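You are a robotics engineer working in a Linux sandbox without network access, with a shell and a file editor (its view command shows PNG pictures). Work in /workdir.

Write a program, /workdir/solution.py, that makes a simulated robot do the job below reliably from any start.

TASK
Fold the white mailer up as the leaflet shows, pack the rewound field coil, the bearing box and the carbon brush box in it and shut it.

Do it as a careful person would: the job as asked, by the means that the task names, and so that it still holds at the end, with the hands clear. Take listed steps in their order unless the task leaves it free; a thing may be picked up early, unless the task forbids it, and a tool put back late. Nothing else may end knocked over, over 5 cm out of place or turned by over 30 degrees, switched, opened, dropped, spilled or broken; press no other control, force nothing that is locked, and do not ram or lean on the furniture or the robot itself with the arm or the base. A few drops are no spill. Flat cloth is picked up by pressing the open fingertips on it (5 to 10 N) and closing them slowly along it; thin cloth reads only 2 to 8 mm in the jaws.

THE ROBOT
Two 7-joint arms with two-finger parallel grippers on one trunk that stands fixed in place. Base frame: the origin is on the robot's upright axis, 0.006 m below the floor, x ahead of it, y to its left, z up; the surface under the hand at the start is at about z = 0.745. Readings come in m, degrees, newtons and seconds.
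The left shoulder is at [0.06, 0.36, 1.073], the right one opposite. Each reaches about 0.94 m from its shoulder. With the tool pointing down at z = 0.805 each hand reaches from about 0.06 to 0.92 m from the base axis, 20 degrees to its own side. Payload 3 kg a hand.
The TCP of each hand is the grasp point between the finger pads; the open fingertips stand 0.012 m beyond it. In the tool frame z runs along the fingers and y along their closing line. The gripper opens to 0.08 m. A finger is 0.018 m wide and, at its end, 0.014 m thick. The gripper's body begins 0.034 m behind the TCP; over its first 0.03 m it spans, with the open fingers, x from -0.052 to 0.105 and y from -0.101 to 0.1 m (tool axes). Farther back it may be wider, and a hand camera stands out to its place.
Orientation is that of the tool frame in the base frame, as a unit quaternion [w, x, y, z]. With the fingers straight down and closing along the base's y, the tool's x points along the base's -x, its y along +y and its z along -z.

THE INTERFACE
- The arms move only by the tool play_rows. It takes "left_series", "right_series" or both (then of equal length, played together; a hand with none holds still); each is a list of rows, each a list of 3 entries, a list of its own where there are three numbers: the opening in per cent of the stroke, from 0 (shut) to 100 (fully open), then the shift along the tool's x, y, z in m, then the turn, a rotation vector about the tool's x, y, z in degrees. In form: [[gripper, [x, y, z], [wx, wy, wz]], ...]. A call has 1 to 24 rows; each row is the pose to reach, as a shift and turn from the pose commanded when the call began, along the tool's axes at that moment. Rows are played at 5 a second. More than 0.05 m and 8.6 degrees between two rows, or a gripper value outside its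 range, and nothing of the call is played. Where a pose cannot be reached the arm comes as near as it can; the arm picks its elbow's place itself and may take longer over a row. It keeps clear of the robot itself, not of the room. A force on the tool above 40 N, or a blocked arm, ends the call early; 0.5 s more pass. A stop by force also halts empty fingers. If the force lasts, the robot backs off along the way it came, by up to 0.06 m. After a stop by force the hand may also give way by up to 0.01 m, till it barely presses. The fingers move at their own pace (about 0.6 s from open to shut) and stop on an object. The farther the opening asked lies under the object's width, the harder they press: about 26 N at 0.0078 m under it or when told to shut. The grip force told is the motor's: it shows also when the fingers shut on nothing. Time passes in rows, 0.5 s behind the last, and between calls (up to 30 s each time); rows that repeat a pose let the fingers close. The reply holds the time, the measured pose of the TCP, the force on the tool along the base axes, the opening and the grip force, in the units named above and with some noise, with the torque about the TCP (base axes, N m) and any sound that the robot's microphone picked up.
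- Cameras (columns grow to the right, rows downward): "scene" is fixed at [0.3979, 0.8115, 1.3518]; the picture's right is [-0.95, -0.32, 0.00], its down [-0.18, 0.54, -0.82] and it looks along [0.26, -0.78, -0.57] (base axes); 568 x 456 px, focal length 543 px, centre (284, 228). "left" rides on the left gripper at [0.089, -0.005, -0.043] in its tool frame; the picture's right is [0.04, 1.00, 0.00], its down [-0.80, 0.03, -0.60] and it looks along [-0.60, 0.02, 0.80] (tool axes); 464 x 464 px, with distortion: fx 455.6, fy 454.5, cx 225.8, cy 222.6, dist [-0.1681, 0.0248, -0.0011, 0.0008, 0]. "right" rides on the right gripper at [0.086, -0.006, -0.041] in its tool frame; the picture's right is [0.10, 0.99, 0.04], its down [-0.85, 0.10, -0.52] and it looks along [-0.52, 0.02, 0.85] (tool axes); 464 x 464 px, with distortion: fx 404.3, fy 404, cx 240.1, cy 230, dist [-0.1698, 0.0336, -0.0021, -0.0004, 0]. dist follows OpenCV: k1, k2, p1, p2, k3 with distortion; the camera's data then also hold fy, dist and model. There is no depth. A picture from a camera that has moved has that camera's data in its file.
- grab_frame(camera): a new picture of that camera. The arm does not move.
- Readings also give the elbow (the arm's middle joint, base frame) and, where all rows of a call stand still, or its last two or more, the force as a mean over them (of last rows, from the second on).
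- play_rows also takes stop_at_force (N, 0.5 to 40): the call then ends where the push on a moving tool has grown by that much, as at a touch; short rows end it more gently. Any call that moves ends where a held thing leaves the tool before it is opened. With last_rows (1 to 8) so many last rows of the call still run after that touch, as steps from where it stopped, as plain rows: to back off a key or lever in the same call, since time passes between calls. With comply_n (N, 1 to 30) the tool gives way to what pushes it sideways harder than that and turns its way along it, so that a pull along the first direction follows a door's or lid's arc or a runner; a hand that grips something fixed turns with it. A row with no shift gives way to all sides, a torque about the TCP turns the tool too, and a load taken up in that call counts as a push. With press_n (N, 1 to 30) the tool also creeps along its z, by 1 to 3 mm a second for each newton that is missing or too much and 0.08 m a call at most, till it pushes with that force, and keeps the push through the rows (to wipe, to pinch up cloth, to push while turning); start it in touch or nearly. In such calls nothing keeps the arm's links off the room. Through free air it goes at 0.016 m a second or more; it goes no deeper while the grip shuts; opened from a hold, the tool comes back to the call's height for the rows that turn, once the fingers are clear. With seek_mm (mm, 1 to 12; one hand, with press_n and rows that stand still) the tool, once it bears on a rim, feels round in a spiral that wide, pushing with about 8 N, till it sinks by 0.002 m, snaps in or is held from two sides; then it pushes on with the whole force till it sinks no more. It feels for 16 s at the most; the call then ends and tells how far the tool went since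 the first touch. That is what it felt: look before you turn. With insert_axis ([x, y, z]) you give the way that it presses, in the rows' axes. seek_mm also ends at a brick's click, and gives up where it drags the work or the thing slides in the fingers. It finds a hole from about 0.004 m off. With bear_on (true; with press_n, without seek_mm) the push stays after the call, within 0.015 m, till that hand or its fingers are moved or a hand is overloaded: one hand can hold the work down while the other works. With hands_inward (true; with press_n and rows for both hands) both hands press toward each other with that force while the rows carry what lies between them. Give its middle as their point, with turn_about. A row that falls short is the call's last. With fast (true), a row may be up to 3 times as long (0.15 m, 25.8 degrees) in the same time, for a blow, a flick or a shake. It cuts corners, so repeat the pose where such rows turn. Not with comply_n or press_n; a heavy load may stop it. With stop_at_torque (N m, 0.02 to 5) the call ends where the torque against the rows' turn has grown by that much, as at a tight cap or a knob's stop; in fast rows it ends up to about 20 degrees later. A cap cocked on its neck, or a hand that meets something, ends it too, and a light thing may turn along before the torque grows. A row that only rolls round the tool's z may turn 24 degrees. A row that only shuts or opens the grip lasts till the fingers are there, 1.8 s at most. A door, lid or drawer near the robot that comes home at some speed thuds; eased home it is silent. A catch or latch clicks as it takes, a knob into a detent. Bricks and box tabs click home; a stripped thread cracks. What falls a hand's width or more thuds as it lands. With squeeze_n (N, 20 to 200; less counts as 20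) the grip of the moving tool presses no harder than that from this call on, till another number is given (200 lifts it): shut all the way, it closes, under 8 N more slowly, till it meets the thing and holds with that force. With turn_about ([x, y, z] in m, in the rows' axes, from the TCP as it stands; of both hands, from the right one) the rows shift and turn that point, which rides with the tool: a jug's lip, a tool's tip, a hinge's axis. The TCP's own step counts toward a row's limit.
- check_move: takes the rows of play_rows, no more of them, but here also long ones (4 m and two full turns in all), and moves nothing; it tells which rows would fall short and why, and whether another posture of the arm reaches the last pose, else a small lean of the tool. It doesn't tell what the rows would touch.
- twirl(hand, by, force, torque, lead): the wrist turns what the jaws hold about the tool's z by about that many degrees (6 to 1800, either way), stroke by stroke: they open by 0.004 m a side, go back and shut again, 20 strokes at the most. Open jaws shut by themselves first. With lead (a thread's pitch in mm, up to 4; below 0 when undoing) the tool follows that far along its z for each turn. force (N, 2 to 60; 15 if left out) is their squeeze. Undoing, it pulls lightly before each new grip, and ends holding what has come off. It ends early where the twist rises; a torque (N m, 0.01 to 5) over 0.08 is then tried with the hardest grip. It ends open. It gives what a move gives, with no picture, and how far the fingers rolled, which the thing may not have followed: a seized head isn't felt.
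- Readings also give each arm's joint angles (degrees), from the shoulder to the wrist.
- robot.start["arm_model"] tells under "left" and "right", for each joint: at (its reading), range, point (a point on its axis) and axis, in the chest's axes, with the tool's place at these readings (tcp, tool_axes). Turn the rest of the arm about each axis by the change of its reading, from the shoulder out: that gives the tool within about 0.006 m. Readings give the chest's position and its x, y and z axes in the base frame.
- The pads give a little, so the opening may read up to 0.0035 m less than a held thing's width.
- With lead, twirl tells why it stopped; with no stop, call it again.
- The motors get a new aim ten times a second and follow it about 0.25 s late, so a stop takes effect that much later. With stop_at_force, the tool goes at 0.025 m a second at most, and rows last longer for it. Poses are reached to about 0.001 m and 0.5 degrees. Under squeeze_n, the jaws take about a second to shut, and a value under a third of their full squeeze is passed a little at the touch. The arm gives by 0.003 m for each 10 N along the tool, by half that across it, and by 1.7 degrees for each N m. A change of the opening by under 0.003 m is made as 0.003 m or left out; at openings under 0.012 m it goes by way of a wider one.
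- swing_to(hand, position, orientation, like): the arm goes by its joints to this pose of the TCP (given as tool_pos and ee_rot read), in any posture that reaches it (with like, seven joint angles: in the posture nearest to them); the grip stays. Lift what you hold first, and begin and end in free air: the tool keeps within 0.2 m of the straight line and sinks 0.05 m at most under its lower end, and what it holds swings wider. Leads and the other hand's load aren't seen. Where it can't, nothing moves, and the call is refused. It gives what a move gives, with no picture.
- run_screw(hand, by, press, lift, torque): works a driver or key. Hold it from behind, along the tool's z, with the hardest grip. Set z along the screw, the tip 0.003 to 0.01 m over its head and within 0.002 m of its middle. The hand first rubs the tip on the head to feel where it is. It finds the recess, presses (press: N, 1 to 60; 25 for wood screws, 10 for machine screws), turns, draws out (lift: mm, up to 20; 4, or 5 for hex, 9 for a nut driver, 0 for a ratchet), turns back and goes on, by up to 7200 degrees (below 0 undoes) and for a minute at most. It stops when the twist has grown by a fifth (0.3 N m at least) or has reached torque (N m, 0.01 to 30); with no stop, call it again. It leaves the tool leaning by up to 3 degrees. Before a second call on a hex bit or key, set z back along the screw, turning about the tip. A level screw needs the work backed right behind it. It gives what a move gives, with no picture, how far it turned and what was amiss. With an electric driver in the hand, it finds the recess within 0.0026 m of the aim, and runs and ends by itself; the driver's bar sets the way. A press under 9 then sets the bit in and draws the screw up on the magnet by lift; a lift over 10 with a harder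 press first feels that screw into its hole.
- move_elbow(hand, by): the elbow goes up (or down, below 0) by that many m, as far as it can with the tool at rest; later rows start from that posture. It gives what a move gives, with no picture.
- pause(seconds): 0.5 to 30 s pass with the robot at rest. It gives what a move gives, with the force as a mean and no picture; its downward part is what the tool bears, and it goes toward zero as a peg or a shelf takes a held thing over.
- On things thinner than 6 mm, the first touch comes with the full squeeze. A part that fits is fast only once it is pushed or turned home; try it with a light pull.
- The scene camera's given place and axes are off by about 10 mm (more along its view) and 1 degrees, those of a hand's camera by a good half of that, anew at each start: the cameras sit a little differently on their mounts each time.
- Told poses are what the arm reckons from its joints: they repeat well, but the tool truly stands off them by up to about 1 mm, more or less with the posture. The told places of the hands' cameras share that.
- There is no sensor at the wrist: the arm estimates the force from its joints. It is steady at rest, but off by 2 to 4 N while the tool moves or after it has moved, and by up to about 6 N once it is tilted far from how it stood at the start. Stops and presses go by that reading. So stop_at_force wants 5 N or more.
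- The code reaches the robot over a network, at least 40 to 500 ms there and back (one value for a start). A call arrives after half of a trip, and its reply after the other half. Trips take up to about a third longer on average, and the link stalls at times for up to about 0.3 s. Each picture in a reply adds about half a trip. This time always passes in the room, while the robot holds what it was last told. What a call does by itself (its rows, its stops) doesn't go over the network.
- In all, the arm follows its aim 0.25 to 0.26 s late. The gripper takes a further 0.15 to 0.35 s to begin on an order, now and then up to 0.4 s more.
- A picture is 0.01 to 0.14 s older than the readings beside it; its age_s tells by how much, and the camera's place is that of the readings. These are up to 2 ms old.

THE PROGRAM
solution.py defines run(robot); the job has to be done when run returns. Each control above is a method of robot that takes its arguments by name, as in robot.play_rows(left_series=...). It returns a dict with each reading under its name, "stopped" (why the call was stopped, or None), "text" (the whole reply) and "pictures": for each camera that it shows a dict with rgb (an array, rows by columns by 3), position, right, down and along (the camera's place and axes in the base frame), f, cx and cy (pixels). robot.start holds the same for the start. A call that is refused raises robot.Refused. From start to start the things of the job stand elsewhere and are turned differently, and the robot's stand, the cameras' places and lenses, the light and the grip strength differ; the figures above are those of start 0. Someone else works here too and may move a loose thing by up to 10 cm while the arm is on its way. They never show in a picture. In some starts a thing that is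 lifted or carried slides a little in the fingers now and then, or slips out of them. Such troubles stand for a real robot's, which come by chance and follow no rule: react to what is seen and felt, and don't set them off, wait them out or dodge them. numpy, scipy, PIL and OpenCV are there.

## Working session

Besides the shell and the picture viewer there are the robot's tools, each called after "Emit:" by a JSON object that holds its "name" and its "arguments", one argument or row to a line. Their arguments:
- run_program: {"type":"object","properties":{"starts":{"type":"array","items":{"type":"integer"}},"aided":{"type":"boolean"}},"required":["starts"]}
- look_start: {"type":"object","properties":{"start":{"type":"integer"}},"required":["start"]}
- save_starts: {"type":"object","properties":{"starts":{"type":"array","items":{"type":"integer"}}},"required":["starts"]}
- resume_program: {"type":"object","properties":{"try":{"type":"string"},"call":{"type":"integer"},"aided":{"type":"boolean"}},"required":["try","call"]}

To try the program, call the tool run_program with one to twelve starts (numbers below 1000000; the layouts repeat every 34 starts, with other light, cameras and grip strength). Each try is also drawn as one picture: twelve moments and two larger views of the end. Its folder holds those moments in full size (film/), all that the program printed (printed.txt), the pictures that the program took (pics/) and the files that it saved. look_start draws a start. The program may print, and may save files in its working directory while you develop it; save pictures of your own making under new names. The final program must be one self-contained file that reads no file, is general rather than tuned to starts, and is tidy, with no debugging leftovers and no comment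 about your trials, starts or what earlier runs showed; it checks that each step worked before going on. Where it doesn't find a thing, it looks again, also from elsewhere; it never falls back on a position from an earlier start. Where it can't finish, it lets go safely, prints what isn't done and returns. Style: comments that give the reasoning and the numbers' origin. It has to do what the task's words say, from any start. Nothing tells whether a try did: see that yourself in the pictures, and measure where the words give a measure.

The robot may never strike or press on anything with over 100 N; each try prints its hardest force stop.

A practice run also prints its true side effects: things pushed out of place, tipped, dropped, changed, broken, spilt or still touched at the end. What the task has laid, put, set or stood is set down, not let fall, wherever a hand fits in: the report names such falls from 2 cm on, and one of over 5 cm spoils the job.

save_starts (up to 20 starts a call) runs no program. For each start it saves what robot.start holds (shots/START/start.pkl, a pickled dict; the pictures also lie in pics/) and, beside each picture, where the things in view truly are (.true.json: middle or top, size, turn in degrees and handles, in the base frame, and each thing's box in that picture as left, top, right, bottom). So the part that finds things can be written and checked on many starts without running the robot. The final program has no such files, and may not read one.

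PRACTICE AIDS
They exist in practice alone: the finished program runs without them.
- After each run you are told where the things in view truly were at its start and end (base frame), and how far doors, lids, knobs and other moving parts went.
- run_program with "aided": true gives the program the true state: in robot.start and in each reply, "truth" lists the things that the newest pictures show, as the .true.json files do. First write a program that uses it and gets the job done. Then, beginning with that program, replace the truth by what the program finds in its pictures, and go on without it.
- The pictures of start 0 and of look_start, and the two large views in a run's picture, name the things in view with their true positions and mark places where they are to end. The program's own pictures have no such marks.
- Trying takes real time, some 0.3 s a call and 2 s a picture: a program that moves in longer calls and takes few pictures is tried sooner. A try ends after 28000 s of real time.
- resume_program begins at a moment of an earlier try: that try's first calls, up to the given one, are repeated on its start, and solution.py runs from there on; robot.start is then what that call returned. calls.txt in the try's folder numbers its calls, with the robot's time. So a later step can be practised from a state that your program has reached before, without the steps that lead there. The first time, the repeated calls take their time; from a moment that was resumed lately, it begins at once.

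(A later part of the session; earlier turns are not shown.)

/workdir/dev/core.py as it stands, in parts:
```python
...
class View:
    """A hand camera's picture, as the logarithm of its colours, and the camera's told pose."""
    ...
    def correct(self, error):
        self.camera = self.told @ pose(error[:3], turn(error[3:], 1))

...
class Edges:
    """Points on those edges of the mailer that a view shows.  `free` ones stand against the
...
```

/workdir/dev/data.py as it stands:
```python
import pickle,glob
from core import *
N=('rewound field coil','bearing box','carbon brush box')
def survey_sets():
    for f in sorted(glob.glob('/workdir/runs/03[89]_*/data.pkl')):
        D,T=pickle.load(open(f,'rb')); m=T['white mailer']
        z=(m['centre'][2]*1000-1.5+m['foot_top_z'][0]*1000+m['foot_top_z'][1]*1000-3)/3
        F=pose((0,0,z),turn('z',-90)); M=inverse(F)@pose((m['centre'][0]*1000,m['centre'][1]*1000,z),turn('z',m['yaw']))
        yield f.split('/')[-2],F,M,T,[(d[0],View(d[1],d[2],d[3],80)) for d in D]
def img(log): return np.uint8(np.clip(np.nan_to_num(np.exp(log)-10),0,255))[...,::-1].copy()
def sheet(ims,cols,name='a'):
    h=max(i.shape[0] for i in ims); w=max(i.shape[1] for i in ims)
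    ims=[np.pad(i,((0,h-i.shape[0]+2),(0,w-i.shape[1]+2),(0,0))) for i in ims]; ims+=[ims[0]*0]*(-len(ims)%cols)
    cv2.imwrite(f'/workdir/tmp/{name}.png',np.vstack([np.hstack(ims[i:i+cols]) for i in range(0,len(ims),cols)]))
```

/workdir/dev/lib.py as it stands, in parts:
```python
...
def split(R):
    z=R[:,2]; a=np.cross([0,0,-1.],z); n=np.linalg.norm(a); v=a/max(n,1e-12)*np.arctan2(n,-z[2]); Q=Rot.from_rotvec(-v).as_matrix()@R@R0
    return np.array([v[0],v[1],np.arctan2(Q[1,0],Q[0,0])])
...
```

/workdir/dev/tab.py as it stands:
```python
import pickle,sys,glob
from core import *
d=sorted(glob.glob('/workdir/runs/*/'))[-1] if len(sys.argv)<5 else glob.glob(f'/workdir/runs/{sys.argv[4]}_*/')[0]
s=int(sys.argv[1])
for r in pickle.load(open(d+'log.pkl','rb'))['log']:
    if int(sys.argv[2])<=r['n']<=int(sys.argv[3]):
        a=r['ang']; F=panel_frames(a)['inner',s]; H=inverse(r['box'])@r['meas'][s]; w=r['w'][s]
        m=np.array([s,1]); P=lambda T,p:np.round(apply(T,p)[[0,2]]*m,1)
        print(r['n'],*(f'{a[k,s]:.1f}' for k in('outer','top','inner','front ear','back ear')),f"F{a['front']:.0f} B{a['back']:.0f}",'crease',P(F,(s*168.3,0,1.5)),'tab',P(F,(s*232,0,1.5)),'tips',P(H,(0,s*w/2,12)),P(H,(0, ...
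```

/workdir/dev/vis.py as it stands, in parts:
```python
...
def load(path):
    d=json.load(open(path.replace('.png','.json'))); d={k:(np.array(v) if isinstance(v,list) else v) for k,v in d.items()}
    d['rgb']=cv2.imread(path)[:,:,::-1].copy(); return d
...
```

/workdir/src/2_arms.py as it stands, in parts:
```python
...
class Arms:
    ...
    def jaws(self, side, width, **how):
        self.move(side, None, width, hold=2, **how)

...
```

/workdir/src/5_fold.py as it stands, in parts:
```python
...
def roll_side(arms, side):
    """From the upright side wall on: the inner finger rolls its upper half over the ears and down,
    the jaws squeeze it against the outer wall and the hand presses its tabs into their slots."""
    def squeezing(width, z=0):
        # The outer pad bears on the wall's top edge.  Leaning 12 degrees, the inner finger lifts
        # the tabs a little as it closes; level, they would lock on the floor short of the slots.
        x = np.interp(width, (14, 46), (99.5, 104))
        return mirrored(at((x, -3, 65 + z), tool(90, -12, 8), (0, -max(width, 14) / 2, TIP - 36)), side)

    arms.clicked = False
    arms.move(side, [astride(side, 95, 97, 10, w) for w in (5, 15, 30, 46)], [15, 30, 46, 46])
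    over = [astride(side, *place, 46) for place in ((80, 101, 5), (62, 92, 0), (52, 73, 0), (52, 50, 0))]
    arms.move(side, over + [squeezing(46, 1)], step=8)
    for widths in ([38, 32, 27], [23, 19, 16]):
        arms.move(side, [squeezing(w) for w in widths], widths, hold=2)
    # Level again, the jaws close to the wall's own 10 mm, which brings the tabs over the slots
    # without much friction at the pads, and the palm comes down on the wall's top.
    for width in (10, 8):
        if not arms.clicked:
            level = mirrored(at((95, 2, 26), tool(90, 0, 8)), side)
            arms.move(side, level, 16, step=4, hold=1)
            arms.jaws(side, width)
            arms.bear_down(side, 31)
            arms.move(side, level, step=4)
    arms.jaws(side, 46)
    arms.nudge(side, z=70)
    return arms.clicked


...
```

```bash
cd /workdir && ./lf 1 168 | grep -v "raise_side\|pinch_f\|lock_\|look\|pack"
```

```text
/workdir/runs/055_start23/
168 roll_side:9 R[94,3,29 F1,0,1 g27.4] box 2,-3,0/0,0,0 lbe=58 lfe=62 ri=97 rt=66
169 roll_side:9 L[-98,-1,57 F0,0,4 g14.7] R[98,2,30 F1,1,0 g15.9] box 3,-3,1/0,0,0 ri=109
170 roll_side:15 R[94,2,28 F2,0,1 g16.1] box 2,-3,0/0,0,0 B=84 ri=106 rt=64 ro=90
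   ! 171 {'stopped': 'stopped in row 3 (right hand): the held thing left the tool; the commanded pose is now the measured one'}
172 roll_side:16 R[96,2,27 F2,-1,3 g9.2] box 0,-3,0/0,0,0 ri=115
173 bear_down:37 R[95,3,24 F3,-1,5 g9.4] 
174 bear_down:37 R[95,3,24 F3,-2,13 g9.7] ri=110 rt=69
175 bear_down:37 R[95,3,24 F5,-4,21 g10.1] ri=107 rt=72
   ! 176 {'heard': 'click, click'}
176 bear_down:37 R[94,3,23 F5,-5,25 g11.3] ri=100 rt=80
177 bear_down:37 R[94,3,22 F4,-5,28 g11.7] ri=91 rt=89
178 bear_down:37 R[94,3,22 F4,-5,31 g11.7] 
179 roll_side:18 R[96,2,25 F2,1,-2 g9.4] box 1,-3,1/0,0,0 
180 roll_side:19 R[95,3,26 F1,0,-1 g46.5] box 1,-3,0/0,0,0 B=87
181 roll_side:20 R[95,3,96 F1,0,-2 g46.5] 
   ~ 188 right 66,-36,-35,150,-18,59,-27 > 31,-30,-2,151,4,57,-45 0.3,0.5,0.2
== 188 watch moved 3,-2,-1d err 0.0,0.0,0.3/0.0,0.0,0.0 F=87 B=87 lfe=61 lbe=58 rfe=90 rbe=90 ro=90 rt=87 ri=92
202 roll_side:5 L[-124,1,93 F0,0,0 g45.3] box 0,2,1/0,1,1 lt=11
203 roll_side:7 L[-88,3,27 F1,-1,2 g45.8] box -1,1,0/0,0,1 li=53 lt=99
204 roll_side:9 L[-92,3,28 F8,-3,0 g29.0] R[59,-63,44 F-7,3,-2 g3.0] box -5,2,2/0,1,2 li=64
205 roll_side:9 L[-96,2,30 F8,-2,2 g18.9] box -5,1,2/0,1,2 li=97 lt=74
   ! 206 {'stopped': 'stopped in row 3 (left hand): the held thing left the tool; the commanded pose is now the measured one'}
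207 roll_side:15 L[-95,2,26 F1,-1,0 g16.3] R[62,-63,43 F-1,1,-1 g3.0] box -1,3,1/0,1,1 li=109 lt=69
208 roll_side:16 L[-94,2,26 F2,-2,0 g11.0] box -2,2,1/0,1,1 
209 bear_down:37 L[-94,2,24 F3,-3,3 g11.0] box -2,3,0/0,0,1 
210 bear_down:37 L[-94,2,24 F1,-2,10 g10.8] box -2,2,0/0,0,1 
211 bear_down:37 L[-93,2,24 F-1,-4,18 g10.6] 
212 bear_down:37 L[-93,2,24 F-2,-5,26 g10.3] box -1,2,0/0,0,1 
213 bear_down:37 L[-93,2,24 F-1,-8,31 g10.3] 
214 roll_side:18 L[-94,2,26 F2,-2,-1 g11.0] box -2,3,1/1,0,1 
215 roll_side:15 L[-95,3,26 F1,-1,0 g16.1] box 0,2,0/0,0,1 
216 roll_side:16 L[-94,2,26 F1,-2,1 g9.9] box -2,2,0/0,0,1 
217 bear_down:37 L[-94,2,26 F2,-2,6 g9.9] 
   ! 218 {'heard': 'click, click'}
218 bear_down:37 L[-94,3,23 F2,-1,7 g9.7] box -1,2,0/0,0,1 li=99 lt=81
219 bear_down:37 L[-94,3,23 F0,-1,15 g9.7] 
220 bear_down:37 L[-94,2,22 F-1,-3,21 g9.7] li=94 lt=87
221 bear_down:37 L[-94,2,22 F-3,-4,28 g9.9] li=91 lt=90
222 bear_down:37 L[-93,2,22 F-3,-4,31 g9.9] 
223 roll_side:18 L[-94,2,25 F4,-2,-1 g9.7] box -2,3,2/1,1,1 
224 roll_side:19 L[-95,2,26 F1,-1,-1 g45.8] box 0,2,1/0,0,1 
225 roll_side:20 L[-96,2,96 F1,-1,-2 g45.8] box -1,2,1/0,0,1 
   ~ 230 left 62,-39,-32,152,-18,60,-24 > 27,-33,2,153,6,58,-44 0.2,0.0,0.2
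== 231 watch moved -1,2,1d err 0.0,0.0,0.3/0.0,0.0,0.0 lfe=90 lbe=90 lo=90 lt=89 li=90
   ~ 259 right 32,-20,-37,139,-12,83,4 > -15,-16,8,139,-1,82,-8 0.0,0.4,0.2
   ~ 272 left 61,-38,-31,153,-17,60,-24 > 27,-33,1,153,6,58,-42 0.1,0.1,0.1
== 273 watch moved 0,0,0d err 0.0,0.0,0.3/0.0,0.0,0.0 
274 shut_lid:18 R[30,62,213 F0,-1,0 g69.9] 
275 shut_lid:19 R[30,62,213 F0,-1,-1 g3.0] 
276 shut_lid:21 R[30,63,213 F1,-1,5 g3.0] 
278 fold_wing:86 L[-121,114,137 F1,-1,-1 g49.9] box -1,0,0/0,0,0 
279 fold_wing:87 L[-57,70,137 F0,-1,0 g50.1] box 0,0,0/0,0,0 lw=153 B=90
280 fold_wing:89 L[-56,61,137 F1,2,0 g7.4] box -1,0,0/0,0,0 lw=172
281 let_wing_go:94 L[-56,47,137 F-1,0,0 g50.4] box 0,-3,0/0,0,1 lw=132 L=-2
282 let_wing_go:95 L[-96,46,138 F2,0,-1 g50.1] box 0,-3,0/0,0,0 lw=93
283 let_wing_go:96 L[-176,46,157 F2,1,-3 g50.1] 
284 shut_lid:25 R[30,63,213 F0,0,-2 g49.9] 
285 shut_lid:26 R[210,62,282 F0,1,-1 g49.9] 
287 shut_lid:18 L[-30,61,212 F1,-1,0 g70.2] 
288 shut_lid:19 L[-30,61,212 F1,-1,0 g3.0] 
289 shut_lid:21 L[-30,62,212 F0,-1,6 g3.0] 
291 fold_wing:86 R[121,115,138 F-1,2,-4 g49.9] 
292 fold_wing:87 R[57,71,138 F1,0,-3 g50.4] box -1,-3,0/0,0,0 rw=157
293 fold_wing:89 R[56,61,138 F0,4,-4 g7.1] box 0,1,0/0,0,1 L=0 rw=172
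294 shut_lid:27 L[-29,62,212 F-1,0,0 g38.0] box 0,1,0/0,0,0 
295 shut_lid:29 L[0,109,219 F1,-1,2 g38.0] box -1,1,0/0,0,0 
296 shut_lid:30 L[0,47,169 F1,1,7 g38.2] R[56,61,137 F-1,-1,-4 g7.1] box 1,2,0/0,0,1 T=104
297 let_wing_go:94 R[56,49,138 F-1,2,-3 g49.9] box -1,1,0/0,0,-1 rw=134
298 let_wing_go:95 R[96,47,138 F-3,2,-3 g49.7] rw=103
299 let_wing_go:96 R[175,46,158 F0,3,-2 g49.7] 
300 shut_lid:33 L[0,-40,81 F1,0,1 g38.4] box -2,5,0/0,0,-1 L=72
301 shut_lid:35 L[0,-56,84 F0,-1,1 g60.5] box -1,4,0/0,0,-1 
302 shut_lid:36 L[0,-60,59 F1,-1,3 g60.5] L=91 T=89
303 shut_lid:37 L[0,-61,118 F1,0,0 g60.5] 
== 307 watch moved -1,4,-0d err 0.0,0.0,0.3/0.0,0.0,0.0 L=91 T=89 lw=93 rw=102
```

```bash
cd /workdir && sed -i 's/for width in (10, 8):/for width in (8, 6, 10):/' src/5_fold.py && ./full True
cat > sm <<'E'
#!/bin/bash
# summary of the last N runs
for d in $(ls -d /workdir/runs/*/ | sort -V | tail -${1:-1}); do echo $d; grep "watch\|^##\|^   !" $d/out.txt | grep -v "held thing" | cut -c1-230; done
E
chmod +x sm; python3 -c "
import cv2;i=cv2.imread('runs/055_start23/film.png');cv2.imwrite('tmp/a.png',i[600:,70:570])"
```

```text
(no output)
```

View /workdir/tmp/a.png

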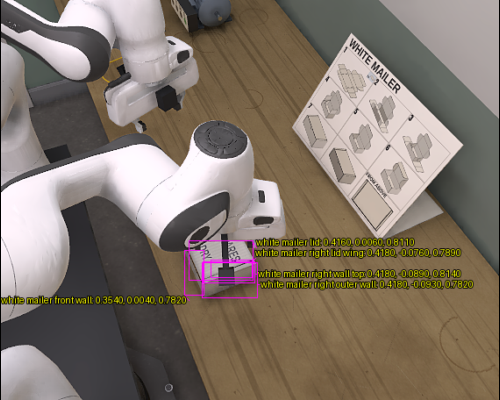

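Emit:
{"name": "run_program", "arguments": {
  "starts": [1,5,14,8],
  "aided": true
}}

```text
start 1: the program ran to its end; ended at 511 s after 254 calls; force stops 0; side effects: none; picture: runs/056_start1/film.png
truly, at the start (base frame, m): white mailer middle [0.734, 0.108, 0.744], turned 97.0 degrees; rewound field coil middle [0.611, 0.308, 0.752], turned 174.0 degrees; white mailer inside top [0.73, 0.108, 0.746], turned 97.0 degrees; bearing box middle [0.642, -0.301, 0.752], turned -50.0 degrees; carbon brush box middle [0.559, -0.231, 0.751], turned 47.0 degrees; white mailer left lid wing middle [0.564, -0.025, 0.744], turned to -0.0 degrees (shut 90.0, open 0.0); white mailer right lid wing middle [0.536, 0.194, 0.744], turned to -0.0 degrees (shut 90.0, open 0.0); white mailer left back ear middle [0.659, -0.025, 0.744], turned to -0.0 degrees (shut 90.0, open 0.0); white mailer right back ear middle [0.627, 0.218, 0.744], turned to -0.0 degrees (shut 90.0, open 0.0); white mailer tuck flap middle [0.464, 0.073, 0.744], turned to 0.0 degrees (shut 90.0, open 0.0); white mailer lid middle [0.551, 0.084, 0.744], turned to -0.0 degrees (shut 90.0, open 0.0); white mailer left inner wall middle [0.76, -0.089, 0.744], turned to -0.0 degrees (shut 90.0, open 0.0); white mailer left wall top middle [0.755, -0.055, 0.744], turned to -0.0 degrees (shut 90.0, open 0.0); white mailer back wall middle [0.642, 0.096, 0.744], turned to 0.0 degrees (shut 90.0, open 0.0); white mailer left outer wall middle [0.751, -0.021, 0.744], turned to 0.0 degrees (shut 90.0, open 0.0); white mailer right wall top middle [0.713, 0.272, 0.744], turned to -0.0 degrees (shut 90.0, open 0.0)
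truly, at the end (base frame, m): white mailer middle [0.507, -0.036, 0.744], turned -91.0 degrees; rewound field coil middle [0.687, 0.406, 0.752], turned 180.0 degrees; white mailer inside top [0.511, -0.036, 0.746], turned -91.0 degrees; bearing box middle [0.608, -0.399, 0.752], turned -90.0 degrees; carbon brush box middle [0.749, -0.312, 0.751], turned 0.0 degrees; white mailer left front ear middle [0.418, 0.089, 0.744], turned to 0.2 degrees (shut 90.0, open 0.0); white mailer right back ear middle [0.596, -0.16, 0.744], turned to 0.0 degrees (shut 90.0, open 0.0); white mailer left wall top middle [0.511, 0.129, 0.744], turned to 0.0 degrees (shut 90.0, open 0.0); white mailer left inner wall middle [0.512, 0.163, 0.744], turned to 0.0 degrees (shut 90.0, open 0.0); white mailer right wall top middle [0.504, -0.201, 0.744], turned to 0.0 degrees (shut 90.0, open 0.0); white mailer left outer wall middle [0.51, 0.094, 0.744], turned to 0.0 degrees (shut 90.0, open 0.0); white mailer right inner wall middle [0.503, -0.235, 0.744], turned to 0.0 degrees (shut 90.0, open 0.0); white mailer right outer wall middle [0.504, -0.166, 0.744], turned to -0.0 degrees (shut 90.0, open 0.0); white mailer right lid wing middle [0.69, -0.15, 0.744], turned to 0.0 degrees (shut 90.0, open 0.0); white mailer front wall middle [0.415, -0.034, 0.744], turned to -0.0 degrees (shut 90.0, open 0.0); white mailer back wall middle [0.6, -0.038, 0.744], turned to -0.0 degrees (shut 90.0, open 0.0)
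truly, parts that move: white mailer left lid wing turns from 90 (shut) to 0 (open) degrees: -0 at the start, -0 to -0 on the way, 0 at the end; white mailer right lid wing turns from 90 (shut) to 0 (open) degrees: -0 at the start, -0 to -0 on the way, 0 at the end; white mailer left back ear turns from 90 (shut) to 0 (open) degrees: -0 at the start, -0 to -0 on the way, 0 at the end; white mailer right back ear turns from 90 (shut) to 0 (open) degrees: -0 at the start, -0 to 0.2 on the way, 0 at the end; white mailer tuck flap turns from 90 (shut) to 0 (open) degrees: 0 at the start, 0 to 0 on the way, 0 at the end; white mailer lid turns from 90 (shut) to 0 (open) degrees: -0 at the start, -0 to -0 on the way, -0 at the end; white mailer left inner wall turns from 90 (shut) to 0 (open) degrees: -0 at the start, -0 to -0 on the way, 0 at the end; white mailer left wall top turns from 90 (shut) to 0 (open) degrees: -0 at the start, -0 to -0 on the way, 0 at the end
setting the carbon brush box aside, attempt 1: the right hand does not hold the carbon brush box
laying the blank square, attempt 1: the blank does not follow the fingers
laying the blank square, attempt 2: the blank does not follow the fingers
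laying the blank square, attempt 3: the blank does not follow the fingers
laying the blank square, attempt 4: the blank does not follow the fingers
Not done: laying the blank square, and all that comes after it.

start 5: the program ran to its end; ended at 123 s after 68 calls; force stops 0; side effects: none; picture: runs/056_start5/film.png
truly, at the start (base frame, m): white mailer middle [0.415, -0.077, 0.743], turned -65.0 degrees; rewound field coil middle [0.454, 0.406, 0.75], turned 53.0 degrees; white mailer inside top [0.418, -0.075, 0.745], turned -65.0 degrees; bearing box middle [0.374, -0.344, 0.751], turned -121.0 degrees; carbon brush box middle [0.474, -0.284, 0.753], turned 17.0 degrees; white mailer right inner wall middle [0.497, -0.258, 0.743], turned to 0.0 degrees (shut 90.0, open 0.0); white mailer right wall top middle [0.483, -0.226, 0.743], turned to -0.0 degrees (shut 90.0, open 0.0); white mailer right outer wall middle [0.469, -0.195, 0.743], turned to -0.0 degrees (shut 90.0, open 0.0); white mailer right front ear middle [0.382, -0.226, 0.743], turned to -0.0 degrees (shut 90.0, open 0.0); white mailer right back ear middle [0.549, -0.15, 0.743], turned to 0.0 degrees (shut 90.0, open 0.0); white mailer left lid wing middle [0.537, 0.101, 0.743], turned to 0.0 degrees (shut 90.0, open 0.0); white mailer left back ear middle [0.447, 0.073, 0.743], turned to 0.0 degrees (shut 90.0, open 0.0); white mailer right lid wing middle [0.629, -0.1, 0.743], turned to 0.0 degrees (shut 90.0, open 0.0); white mailer lid middle [0.582, 0.0, 0.743], turned to -0.0 degrees (shut 90.0, open 0.0); white mailer left wall top middle [0.346, 0.073, 0.743], turned to 0.0 degrees (shut 90.0, open 0.0); white mailer left outer wall middle [0.36, 0.042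, 0.743], turned to 0.0 degrees (shut 90.0, open 0.0)
truly, at the end (base frame, m): white mailer middle [0.386, -0.056, 0.743], turned -91.0 degrees; rewound field coil middle [0.454, 0.406, 0.75], turned 53.0 degrees; white mailer inside top [0.39, -0.056, 0.745], turned -91.0 degrees; bearing box middle [0.375, -0.416, 0.751], turned -90.0 degrees; carbon brush box middle [0.591, -0.344, 0.75], turned 0.0 degrees; white mailer right front ear middle [0.291, -0.177, 0.743], turned to 0.3 degrees (shut 90.0, open 0.0); white mailer right wall top middle [0.382, -0.221, 0.743], turned to 0.0 degrees (shut 90.0, open 0.0); white mailer right inner wall middle [0.381, -0.255, 0.743], turned to 0.0 degrees (shut 90.0, open 0.0); white mailer right outer wall middle [0.383, -0.186, 0.743], turned to 0.0 degrees (shut 90.0, open 0.0); white mailer front wall middle [0.293, -0.054, 0.743], turned to 0.1 degrees (shut 90.0, open 0.0); white mailer right back ear middle [0.474, -0.181, 0.743], turned to 0.0 degrees (shut 90.0, open 0.0); white mailer back wall middle [0.479, -0.059, 0.743], turned to -0.0 degrees (shut 90.0, open 0.0); white mailer right lid wing middle [0.568, -0.171, 0.743], turned to 0.0 degrees (shut 90.0, open 0.0); white mailer left front ear middle [0.297, 0.068, 0.743], turned to 0.0 degrees (shut 90.0, open 0.0); white mailer left outer wall middle [0.389, 0.074, 0.743], turned to 0.1 degrees (shut 90.0, open 0.0); white mailer lid middle [0.57, -0.061, 0.743], turned to 0.0 degrees (shut 90.0, open 0.0)
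truly, parts that move: white mailer right inner wall turns from 90 (shut) to 0 (open) degrees: 0 at the start, 0 to 0 on the way, 0 at the end; white mailer right wall top turns from 90 (shut) to 0 (open) degrees: -0 at the start, -0 to -0 on the way, 0 at the end; white mailer right outer wall turns from 90 (shut) to 0 (open) degrees: -0 at the start, -0 to -0 on the way, 0 at the end; white mailer right front ear turns from 90 (shut) to 0 (open) degrees: -0 at the start, -0 to 0.3 on the way, 0.3 at the end; white mailer right back ear turns from 90 (shut) to 0 (open) degrees: 0 at the start, 0 to 0 on the way, 0 at the end; white mailer left lid wing turns from 90 (shut) to 0 (open) degrees: 0 at the start, 0 to 0 on the way, 0 at the end; white mailer left back ear turns from 90 (shut) to 0 (open) degrees: 0 at the start, 0 to 0 on the way, 0 at the end; white mailer right lid wing turns from 90 (shut) to 0 (open) degrees: 0 at the start, 0 to 0 on the way, 0 at the end
laying the blank square, attempt 1: right hand out of reach, approached as far as the arm can
while letting go: right hand out of reach, approached as far as the arm can
laying the blank square, attempt 2: right hand out of reach, approached as far as the arm can
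while letting go: right hand out of reach, approached as far as the arm can
laying the blank square, attempt 3: right hand out of reach, approached as far as the arm can
while letting go: right hand out of reach, approached as far as the arm can
laying the blank square, attempt 4: right hand out of reach, approached as far as the arm can
while letting go: right hand out of reach, approached as far as the arm can
Not done: laying the blank square, and all that comes after it.

start 14: the program ran to its end; ended at 404 s after 179 calls; force stops 1, the hardest at 56 N; side effects: none; picture: runs/056_start14/film.png
truly, at the start (base frame, m): white mailer middle [0.563, 0.042, 0.748], turned -65.0 degrees; rewound field coil middle [0.783, -0.068, 0.756], turned 136.0 degrees; white mailer inside top [0.567, 0.044, 0.749], turned -65.0 degrees; bearing box middle [0.547, 0.369, 0.754], turned 136.0 degrees; carbon brush box middle [0.647, -0.248, 0.755], turned 66.0 degrees; white mailer left lid wing middle [0.684, 0.221, 0.748], turned to 0.0 degrees (shut 90.0, open 0.0); white mailer left back ear middle [0.594, 0.192, 0.748], turned to 0.0 degrees (shut 90.0, open 0.0); white mailer left inner wall middle [0.479, 0.222, 0.748], turned to 0.0 degrees (shut 90.0, open 0.0); white mailer left wall top middle [0.493, 0.191, 0.748], turned to 0.0 degrees (shut 90.0, open 0.0); white mailer left outer wall middle [0.508, 0.16, 0.748], turned to 0.0 degrees (shut 90.0, open 0.0); white mailer lid middle [0.73, 0.12, 0.748], turned to -0.0 degrees (shut 90.0, open 0.0); white mailer back wall middle [0.648, 0.082, 0.748], turned to -0.0 degrees (shut 90.0, open 0.0); white mailer tuck flap middle [0.81, 0.158, 0.748], turned to -0.0 degrees (shut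 90.0, open 0.0); white mailer right front ear middle [0.532, -0.108, 0.748], turned to -0.0 degrees (shut 90.0, open 0.0); white mailer right inner wall middle [0.648, -0.138, 0.748], turned to 0.0 degrees (shut 90.0, open 0.0); white mailer right wall top middle [0.633, -0.107, 0.748], turned to 0.0 degrees (shut 90.0, open 0.0)
truly, at the end (base frame, m): white mailer middle [0.567, 0.035, 0.748], turned -99.0 degrees; rewound field coil middle [0.749, -0.36, 0.756], turned 177.0 degrees; white mailer inside top [0.571, 0.035, 0.749], turned -99.0 degrees; bearing box middle [0.547, 0.407, 0.754], turned 180.0 degrees; carbon brush box middle [0.624, -0.428, 0.755], turned 0.0 degrees; white mailer left front ear middle [0.535, 0.149, 0.785], turned to 62.2 degrees (shut 90.0, open 0.0); white mailer right inner wall middle [0.546, -0.098, 0.834], turned to 26.3 degrees (shut 90.0, open 0.0); white mailer left outer wall middle [0.588, 0.164, 0.748], turned to 0.0 degrees (shut 90.0, open 0.0); white mailer right wall top middle [0.546, -0.102, 0.8], turned to 21.6 degrees (shut 90.0, open 0.0); white mailer left wall top middle [0.594, 0.198, 0.748], turned to 1.0 degrees (shut 90.0, open 0.0); white mailer left back ear middle [0.639, 0.13, 0.787], turned to 68.8 degrees (shut 90.0, open 0.0); white mailer left inner wall middle [0.599, 0.232, 0.749], turned to 1.1 degrees (shut 90.0, open 0.0); white mailer right front ear middle [0.504, -0.06, 0.786], turned to 71.1 degrees (shut 90.0, open 0.0); white mailer right outer wall middle [0.549, -0.082, 0.773], turned to 51.0 degrees (shut 90.0, open 0.0); white mailer right back ear middle [0.606, -0.079, 0.787], turned to 64.9 degrees (shut 90.0, open 0.0); white mailer right lid wing middle [0.674, -0.094, 0.854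], turned to 0.1 degrees (shut 90.0, open 0.0)
truly, parts that move: white mailer left lid wing turns from 90 (shut) to 0 (open) degrees: 0 at the start, 0 to 1.3 on the way, 1.2 at the end; white mailer left back ear turns from 90 (shut) to 0 (open) degrees: 0 at the start, 0 to 134.4 on the way, 68.8 at the end; white mailer left inner wall turns from 90 (shut) to 0 (open) degrees: 0 at the start, 0 to 3.7 on the way, 1.1 at the end; white mailer left wall top turns from 90 (shut) to 0 (open) degrees: 0 at the start, -0.1 to 4.2 on the way, 1 at the end; white mailer left outer wall turns from 90 (shut) to 0 (open) degrees: 0 at the start, -2 to 5.5 on the way, 0 at the end; white mailer lid turns from 90 (shut) to 0 (open) degrees: -0 at the start, -0 to 5.4 on the way, 0.1 at the end; white mailer back wall turns from 90 (shut) to 0 (open) degrees: -0 at the start, -0 to 86 on the way, 50.9 at the end; white mailer tuck flap turns from 90 (shut) to 0 (open) degrees: -0 at the start, -0 to -0 on the way, 0 at the end
setting the rewound field coil aside, attempt 1: the right hand does not hold the rewound field coil
lock1, attempt 1: stopped in row 12 (right hand): the force on the tool passed its limit at 56 N (the readings are from after the stop); the commanded pose is now the measured one
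Not done: lock1, and all that comes after it.

start 8: the program ran to its end; ended at 412 s after 198 calls; force stops 0; side effects: none; picture: runs/056_start8/film.png
truly, at the start (base frame, m): white mailer middle [0.574, 0.043, 0.734], turned -103.0 degrees; rewound field coil middle [0.67, -0.11, 0.744], turned -164.0 degrees; white mailer inside top [0.578, 0.042, 0.736], turned -103.0 degrees; bearing box middle [0.513, 0.492, 0.741], turned 34.0 degrees; carbon brush box middle [0.474, -0.086, 0.744], turned 90.0 degrees; white mailer right inner wall middle [0.531, -0.152, 0.734], turned to 0.0 degrees (shut 90.0, open 0.0); white mailer right back ear middle [0.637, -0.097, 0.734], turned to -0.0 degrees (shut 90.0, open 0.0); white mailer right wall top middle [0.538, -0.118, 0.734], turned to 0.0 degrees (shut 90.0, open 0.0); white mailer right outer wall middle [0.546, -0.084, 0.734], turned to -0.0 degrees (shut 90.0, open 0.0); white mailer right lid wing middle [0.731, -0.106, 0.734], turned to -0.0 degrees (shut 90.0, open 0.0); white mailer left inner wall middle [0.618, 0.237, 0.734], turned to -0.0 degrees (shut 90.0, open 0.0); white mailer left wall top middle [0.61, 0.204, 0.734], turned to -0.0 degrees (shut 90.0, open 0.0); white mailer left outer wall middle [0.603, 0.17, 0.734], turned to -0.0 degrees (shut 90.0, open 0.0); white mailer left front ear middle [0.512, 0.182, 0.734], turned to -0.0 degrees (shut 90.0, open 0.0); white mailer right front ear middle [0.458, -0.057, 0.734], turned to -0.0 degrees (shut 90.0, open 0.0); white mailer back wall middle [0.665, 0.022, 0.734], turned to -0.0 degrees (shut 90.0, open 0.0)
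truly, at the end (base frame, m): white mailer middle [0.529, 0.097, 0.734], turned -89.0 degrees; rewound field coil middle [0.771, -0.324, 0.741], turned -180.0 degrees; white mailer inside top [0.533, 0.097, 0.735], turned -89.0 degrees; bearing box middle [0.513, 0.492, 0.741], turned 34.0 degrees; carbon brush box middle [0.478, -0.411, 0.741], turned -180.0 degrees; white mailer tuck flap middle [0.705, 0.1, 0.911], turned to 0.0 degrees (shut 90.0, open 0.0); white mailer left lid wing middle [0.655, 0.21, 0.839], turned to 1.2 degrees (shut 90.0, open 0.0); white mailer lid middle [0.657, 0.099, 0.838], turned to -0.2 degrees (shut 90.0, open 0.0); white mailer right inner wall middle [0.532, -0.056, 0.796], turned to 5.5 degrees (shut 90.0, open 0.0); white mailer left front ear middle [0.475, 0.201, 0.773], turned to 69.6 degrees (shut 90.0, open 0.0); white mailer right lid wing middle [0.66, -0.011, 0.838], turned to -0.7 degrees (shut 90.0, open 0.0); white mailer left back ear middle [0.584, 0.205, 0.773], turned to 64.8 degrees (shut 90.0, open 0.0); white mailer front wall middle [0.454, 0.096, 0.762], turned to 63.2 degrees (shut 90.0, open 0.0); white mailer right wall top middle [0.532, -0.059, 0.762], turned to 67.3 degrees (shut 90.0, open 0.0); white mailer right front ear middle [0.479, -0.008, 0.773], turned to 68.9 degrees (shut 90.0, open 0.0); white mailer back wall middle [0.608, 0.099, 0.761], turned to 57.4 degrees (shut 90.0, open 0.0)
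truly, parts that move: white mailer right inner wall turns from 90 (shut) to 0 (open) degrees: 0 at the start, 0 to 14.2 on the way, 5.5 at the end; white mailer right back ear turns from 90 (shut) to 0 (open) degrees: -0 at the start, -0.9 to 139 on the way, 72.1 at the end; white mailer right wall top turns from 90 (shut) to 0 (open) degrees: 0 at the start, -0.1 to 132.6 on the way, 67.3 at the end; white mailer right outer wall turns from 90 (shut) to 0 (open) degrees: -0 at the start, -0.3 to 90.8 on the way, 22.6 at the end; white mailer right lid wing turns from 90 (shut) to 0 (open) degrees: -0 at the start, -0.7 to 3.4 on the way, -0.7 at the end; white mailer left inner wall turns from 90 (shut) to 0 (open) degrees: -0 at the start, -0 to 3.4 on the way, 1.1 at the end; white mailer left wall top turns from 90 (shut) to 0 (open) degrees: -0 at the start, -0.2 to 4.1 on the way, 1 at the end; white mailer left outer wall turns from 90 (shut) to 0 (open) degrees: -0 at the start, -2.5 to 4.9 on the way, 0.2 at the end
lock1, attempt 1: it did not stay folded
Not done: lock1, and all that comes after it.
```

```bash
cd /workdir && ./sm 4
```

```text
/workdir/runs/056_start1/
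## setting the carbon brush box aside, attempt 1: the right hand does not hold the carbon brush box
## laying the blank square, attempt 1: the blank does not follow the fingers
## laying the blank square, attempt 2: the blank does not follow the fingers
## laying the blank square, attempt 3: the blank does not follow the fingers
## laying the blank square, attempt 4: the blank does not follow the fingers
## Not done: laying the blank square, and all that comes after it.
/workdir/runs/056_start5/
   ! 49 {'right hand out of reach, approached as far as the arm can': 'row 4 (row 4: joint 4 at its end (1 is at the shoulder); short by 0.008 m and 0.0 degrees)'} 22,18,8,143,-8,19,36 -7,4,25,174,-39,3,56
## laying the blank square, attempt 1: right hand out of reach, approached as far as the arm can
   ! 53 {'right hand out of reach, approached as far as the arm can': 'row 1 (row 1: joint 4 at its end (1 is at the shoulder); short by 0.01 m and 0.0 degrees)'} 20,7,10,144,-3,29,33 -7,4,24,174,-39,3,56
## while letting go: right hand out of reach, approached as far as the arm can
   ! 54 {'right hand out of reach, approached as far as the arm can': 'row 1 (row 1: joint 4 at its end (1 is at the shoulder); short by 0.038 m and 0.0 degrees)'} 20,3,11,144,-1,33,32 -7,4,24,174,-39,3,56
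## laying the blank square, attempt 2: right hand out of reach, approached as far as the arm can
   ! 58 {'right hand out of reach, approached as far as the arm can': 'row 1 (row 1: joint 4 at its end (1 is at the shoulder); short by 0.01 m and 0.0 degrees)'} 20,-6,11,142,1,44,30 -7,4,24,174,-39,3,56
## while letting go: right hand out of reach, approached as far as the arm can
   ! 59 {'right hand out of reach, approached as far as the arm can': 'row 1 (row 1: joint 4 at its end (1 is at the shoulder); short by 0.039 m and 0.0 degrees)'} 20,-7,11,141,2,45,30 -7,4,24,174,-39,3,56
## laying the blank square, attempt 3: right hand out of reach, approached as far as the arm can
   ! 63 {'right hand out of reach, approached as far as the arm can': 'row 1 (row 1: joint 4 at its end (1 is at the shoulder); short by 0.01 m and 0.0 degrees)'} 20,-13,10,136,3,56,29 -7,4,24,174,-39,3,56
## while letting go: right hand out of reach, approached as far as the arm can
   ! 64 {'right hand out of reach, approached as far as the arm can': 'row 1 (row 1: joint 4 at its end (1 is at the shoulder); short by 0.039 m and 0.0 degrees)'} 20,-13,10,136,3,56,29 -7,4,24,174,-39,3,56
## laying the blank square, attempt 4: right hand out of reach, approached as far as the arm can
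   ! 68 {'right hand out of reach, approached as far as the arm can': 'row 1 (row 1: joint 4 at its end (1 is at the shoulder); short by 0.01 m and 0.0 degrees)'} 20,-16,10,129,3,67,28 -7,4,24,174,-39,3,56
## while letting go: right hand out of reach, approached as far as the arm can
## Not done: laying the blank square, and all that comes after it.
/workdir/runs/056_start8/
== 64 watch moved 0,0,-0d err 0.0,0.0,-0.5/0.0,0.0,0.0 
== 76 watch moved 0,1,-0d err 0.0,0.0,-0.5/0.0,0.0,0.0 F=68
== 98 watch moved -2,-4,-1d err 0.0,0.0,-0.5/0.0,0.0,0.0 B=61
== 111 watch moved 0,2,1d err 0.0,0.0,-0.5/0.0,0.0,0.0 F=64 B=56 rfe=69 rbe=72
== 124 watch moved 0,1,-1d err 0.0,0.0,-0.5/0.0,0.0,0.0 F=58 B=49 lfe=70 lbe=67
== 138 watch moved -1,-1,1d err 0.0,0.0,-0.5/0.0,0.0,0.0 F=64 ro=43
== 194 watch moved -88,5,-2d err 0.0,0.0,-0.5/0.0,0.0,0.0 B=57 ro=23 rt=67 ri=6
## lock1, attempt 1: it did not stay folded
## Not done: lock1, and all that comes after it.
/workdir/runs/056_start14/
## setting the rewound field coil aside, attempt 1: the right hand does not hold the rewound field coil
== 89 watch moved -1,0,0d err 0.0,0.0,-0.3/0.0,0.0,0.0 
== 101 watch moved 0,1,0d err 0.0,0.0,-0.3/0.0,0.0,0.0 F=69
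== 123 watch moved -2,-4,0d err 0.0,0.0,-0.3/0.0,0.0,0.0 B=63
== 136 watch moved -1,3,0d err 0.0,0.0,-0.3/0.0,0.0,0.0 F=63 B=50 rfe=69 rbe=64
== 149 watch moved 0,0,0d err 0.0,0.0,-0.3/0.0,0.0,0.0 lfe=75 lbe=69
== 163 watch moved -1,16,0d err 0.0,0.0,-0.3/0.0,0.0,0.0 F=68 ro=42
   ! 175 {'stopped': 'stopped in row 12 (right hand): the force on the tool passed its limit at 56 N (the readings are from after the stop); the commanded pose is now the measured one'}
## lock1, attempt 1: stopped in row 12 (right hand): the force on the tool passed its limit at 56 N (the readings are from after the stop); the commanded pose is now the measured one
## Not done: lock1, and all that comes after it.
```

```bash
cd /workdir && grep -v "views_from" runs/056_start1/out.txt | sed -n '30,45p;56,80p' | cut -c1-150; echo; grep -v views_from runs/056_start8/out.txt | awk '$1>=139 && $1<=150'; echo; grep -v views_from runs/056_start14/out.txt | awk '$1>=150 && $1<=176 || $1>=14 && $1<=22'
```

```text
37 look_at:8 L[-686,582,273 F-1,2,1 g80.0] R[421,400,318 F0,1,0 g52.6] box 0,-3,0/0,0,0 
== 38 look brush None
39 look_at:8 L[-420,400,318 F0,1,1 g80.0] R[230,554,274 F0,1,2 g80.0] 
== 40 look brush 230,557,137 err -1,-2,0d
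41 pick_up:8 R[231,556,29 F2,2,2 g59.7] 
42 pick_up:9 R[231,556,7 F1,2,0 g59.7] 
43 pick_up:11 R[231,556,7 F1,3,1 g0.0] 
## setting the carbon brush box aside, attempt 1: the right hand does not hold the carbon brush box
44 let_go:57 L[-420,400,318 F0,1,1 g80.0] 
45 let_go:57 L[-419,400,388 F0,2,0 g80.0] 
46 let_go:57 R[231,556,7 F1,3,1 g14.8] 
47 let_go:57 R[231,556,77 F0,1,0 g14.8] 
48 look_at:8 L[-420,400,318 F-1,2,0 g80.0] R[230,555,274 F0,0,0 g80.0] 
== 49 look brush 253,632,143 err -1,-4,0d
50 pick_up:8 R[253,632,29 F0,2,0 g59.7] 
51 pick_up:9 R[253,631,6 F0,1,1 g59.7] 
64 slide_blank:86 L[-298,791,0 F-2,0,2 g0.0] 
65 slide_blank:90 L[-299,791,1 F-1,0,1 g0.0] 
66 slide_blank:86 R[82,664,0 F0,2,2 g0.0] 
67 slide_blank:90 R[82,665,1 F0,1,1 g0.0] 
68 slide_blank:91 L[-285,781,1 F-3,1,1 g0.0] R[69,674,1 F0,0,-2 g0.0] box -1,-4,0/0,0,0 
70 slide_blank:96 L[-94,400,1 F2,0,2 g0.0] R[50,732,1 F-1,2,0 g0.0] box -64,169,0/0,0,84 
71 slide_blank:97 L[-100,394,49 F0,3,3 g0.0] R[56,738,50 F0,2,-2 g0.0] box -64,170,0/0,0,84 
== 74 calibrate at -22,561,-88d err -7.0,0.2,-0.4/-0.6
75 slide_blank:82 L[-118,733,7 F0,1,3 g0.0] R[74,390,7 F0,1,1 g0.0] box -7,0,0/0,0,0 
76 slide_blank:86 L[-118,732,0 F0,0,2 g0.0] 
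77 slide_blank:90 L[-118,734,1 F0,0,1 g0.0] 
78 slide_blank:86 R[74,389,-3 F1,1,1 g0.0] 
79 slide_blank:90 R[75,389,1 F0,1,0 g0.0] 
80 slide_blank:91 L[-105,722,1 F-1,0,0 g0.0] R[62,401,2 F2,2,-1 g0.0] box -1,4,0/0,0,0 
82 slide_blank:96 L[-131,437,0 F-3,1,1 g0.0] R[204,585,1 F2,0,0 g0.0] box 45,57,0/0,0,87 
83 slide_blank:97 L[-137,431,48 F0,1,1 g0.0] R[210,591,50 F0,1,0 g0.0] 
== 86 calibrate at 36,513,-1d err -0.4,4.7,-0.4/0.3
87 slide_blank:82 L[-145,431,5 F-1,0,3 g0.0] R[217,596,6 F0,1,0 g0.0] box 0,4,0/0,0,0 
88 slide_blank:86 L[-145,431,0 F-1,0,3 g0.0] 
89 slide_blank:90 L[-145,431,2 F-1,0,2 g0.0] 
90 slide_blank:86 R[217,595,0 F0,2,1 g0.0] 
91 slide_blank:90 R[217,595,1 F0,1,-1 g0.0] 
92 slide_blank:91 L[-132,442,1 F-1,-2,3 g0.0] R[205,584,1 F2,2,0 g0.0] box -1,4,0/0,0,0 
93 slide_blank:96 L[-131,437,1 F-1,-1,1 g0.0] R[203,585,1 F1,4,1 g0.0] box 0,3,0/0,0,0 
94 slide_blank:97 L[-136,431,50 F-1,0,2 g0.0] R[209,591,50 F0,1,0 g0.0] 

140 lock_first_side:37 L[-96,5,84 F-3,-1,-1 g79.5] R[235,0,66 F0,-1,0 g0.0] box 0,0,-1/0,0,0 
141 lock_first_side:41 L[-95,6,72 F-3,-2,0 g79.5] 
142 lock_first_side:42 R[104,0,93 F2,1,-2 g0.0] box -76,7,2/-2,0,-5 ro=56
143 draw_walls_upright:90 L[-96,-1,71 F-2,0,-2 g79.5] box -76,8,0/0,0,-4 lfe=67
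144 draw_walls_upright:90 L[-96,-1,66 F-1,-1,-1 g55.7] box -76,7,-1/0,0,-4 
145 draw_walls_upright:90 L[-96,-1,60 F-1,-2,1 g37.6] box -76,6,-1/0,0,-3 lfe=62
146 draw_walls_upright:90 L[-96,-2,54 F-3,-5,8 g20.3] F=62 lfe=59
147 draw_walls_upright:90 L[-95,-3,53 F-3,-7,15 g15.4] lbe=65
148 draw_walls_upright:92 L[-95,-3,54 F-2,-5,10 g15.4] 
149 roll_side:5 R[124,0,92 F0,0,-2 g46.2] 
150 roll_side:7 L[-98,-1,54 F-6,-2,12 g15.4] R[90,3,27 F5,0,1 g45.4] box -90,6,-1/0,0,-1 rbe=84 ri=10 rt=133 ro=3 B=58 rfe=84 lfe=71

15 pick_up:8 R[68,776,33 F0,0,2 g67.6] 
16 pick_up:9 R[68,777,11 F-1,1,4 g67.6] 
17 pick_up:11 R[68,777,11 F-1,0,3 g41.8] 
18 pick_up:13 R[68,776,48 F-1,-2,-2 g41.8] 
20 park:30 R[362,774,45 F-2,-1,0 g0.0] 
21 let_go:57 L[-420,400,318 F-1,0,-1 g80.0] 
22 let_go:57 L[-420,400,388 F0,-1,-2 g80.0] 
150 pinch_front_wall:68 L[-54,-77,39 F-1,-2,0 g69.6] 
151 pinch_front_wall:69 L[-54,-77,39 F-1,-2,0 g2.5] box 0,-1,0/0,0,0 F=68
153 raise_side:71 R[260,-1,36 F-1,1,2 g0.0] 
154 raise_side:72 L[-61,-78,74 F-1,-1,-1 g2.5] box 1,-3,33/-11,-10,-1 F=57 lo=5
155 raise_side:73 R[204,-1,31 F0,1,1 g0.0] box 1,-2,34/-10,-10,-1 
156 raise_side:74 L[-55,-77,39 F-1,0,0 g2.5] box 0,-1,1/0,-1,0 rt=6 ri=6 ro=14 F=68 lo=1
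157 raise_side:77 R[104,-1,94 F3,1,2 g0.0] box -1,-1,0/-1,0,0 rfe=92 ro=91 rbe=92
158 crease_first_side:28 R[256,-1,76 F-1,0,2 g0.0] box -1,-1,0/0,0,0 rfe=69 rt=1 ri=1 ro=43
159 crease_first_side:29 L[-55,-77,39 F-2,-1,-2 g59.8] box -1,16,0/0,0,0 rbe=64
160 crease_first_side:30 L[-55,-77,98 F-2,-1,-1 g59.8] 
165 lock_first_side:37 L[-96,5,84 F-3,0,1 g80.0] R[236,-1,66 F0,1,2 g0.0] box 0,0,0/0,0,0 
166 lock_first_side:41 L[-96,5,74 F-2,2,6 g80.0] 
167 lock_first_side:42 R[104,-1,94 F0,-1,4 g0.0] box 0,1,0/0,0,0 rfe=92 rt=6 ri=4 ro=91 rbe=92
168 draw_walls_upright:90 L[-96,0,74 F-3,2,9 g80.0] F=64
169 draw_walls_upright:90 L[-97,0,72 F-4,2,13 g55.6] F=75
170 draw_walls_upright:90 L[-97,0,69 F-2,3,16 g37.8] F=84
171 draw_walls_upright:90 L[-97,0,66 F-4,1,16 g20.4] F=92
172 draw_walls_upright:90 L[-97,-1,65 F-3,-2,17 g15.8] 
173 draw_walls_upright:92 L[-96,-1,66 F-2,0,10 g15.4] 
174 roll_side:5 R[125,-1,92 F-2,-2,2 g46.0] box 0,1,1/0,-1,0 rt=13
175 roll_side:7 R[84,2,76 F5,-1,9 g45.6] box -9,3,0/0,0,1 rt=30 ri=51 rbe=98 lfe=85 B=58
176 let_go:57 L[-97,1,68 F-3,4,7 g30.1] R[84,2,76 F2,2,6 g46.0] F=87
```

```bash
cd /workdir && cat >> dev/data.py <<'E'
def watches(pat='*'):
    for f in sorted(glob.glob(f'/workdir/runs/{pat}/log.pkl')):
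        L=pickle.load(open(f,'rb'))
        if not isinstance(L,dict) or 'watches' not in L: continue
        for r in L['watches']:
            if r['box'] is None: continue
            V=[]
            for a,e in r['views']: v=View(*a); v.correct(e); V.append(v)
            yield f.split('/')[-2],r,V
def overlay(v,frame,ang):
    im=img(v.log); E=Edges(v,frame,ang)
    for p,fr in zip(E.pixels,E.free):
        x,y=np.int32(np.round(p))
        if 0<=x<464 and 0<=y<464: im[y:y+2,x:x+2]=(0,0,255) if fr else (255,0,0)
    return im[::-1,::-1].copy()
E
cd dev; python3 - <<'E'
from data import *
W=list(watches('056_start8'))+list(watches('055_*'))
print([(n,r['n']) for n,r,V in W])
sheet([overlay(W[i][2][k],W[i][1]['box'],W[i][1]['ang']) for i,k in ((2,0),(5,0),(5,1),(7,1),(9,0),(10,1))],3)
E
```

```text
[('056_start8', 64), ('056_start8', 76), ('056_start8', 98), ('056_start8', 111), ('056_start8', 124), ('056_start8', 138), ('056_start8', 194), ('055_start23', 188), ('055_start23', 231), ('055_start23', 273), ('055_start23', 307)]
```

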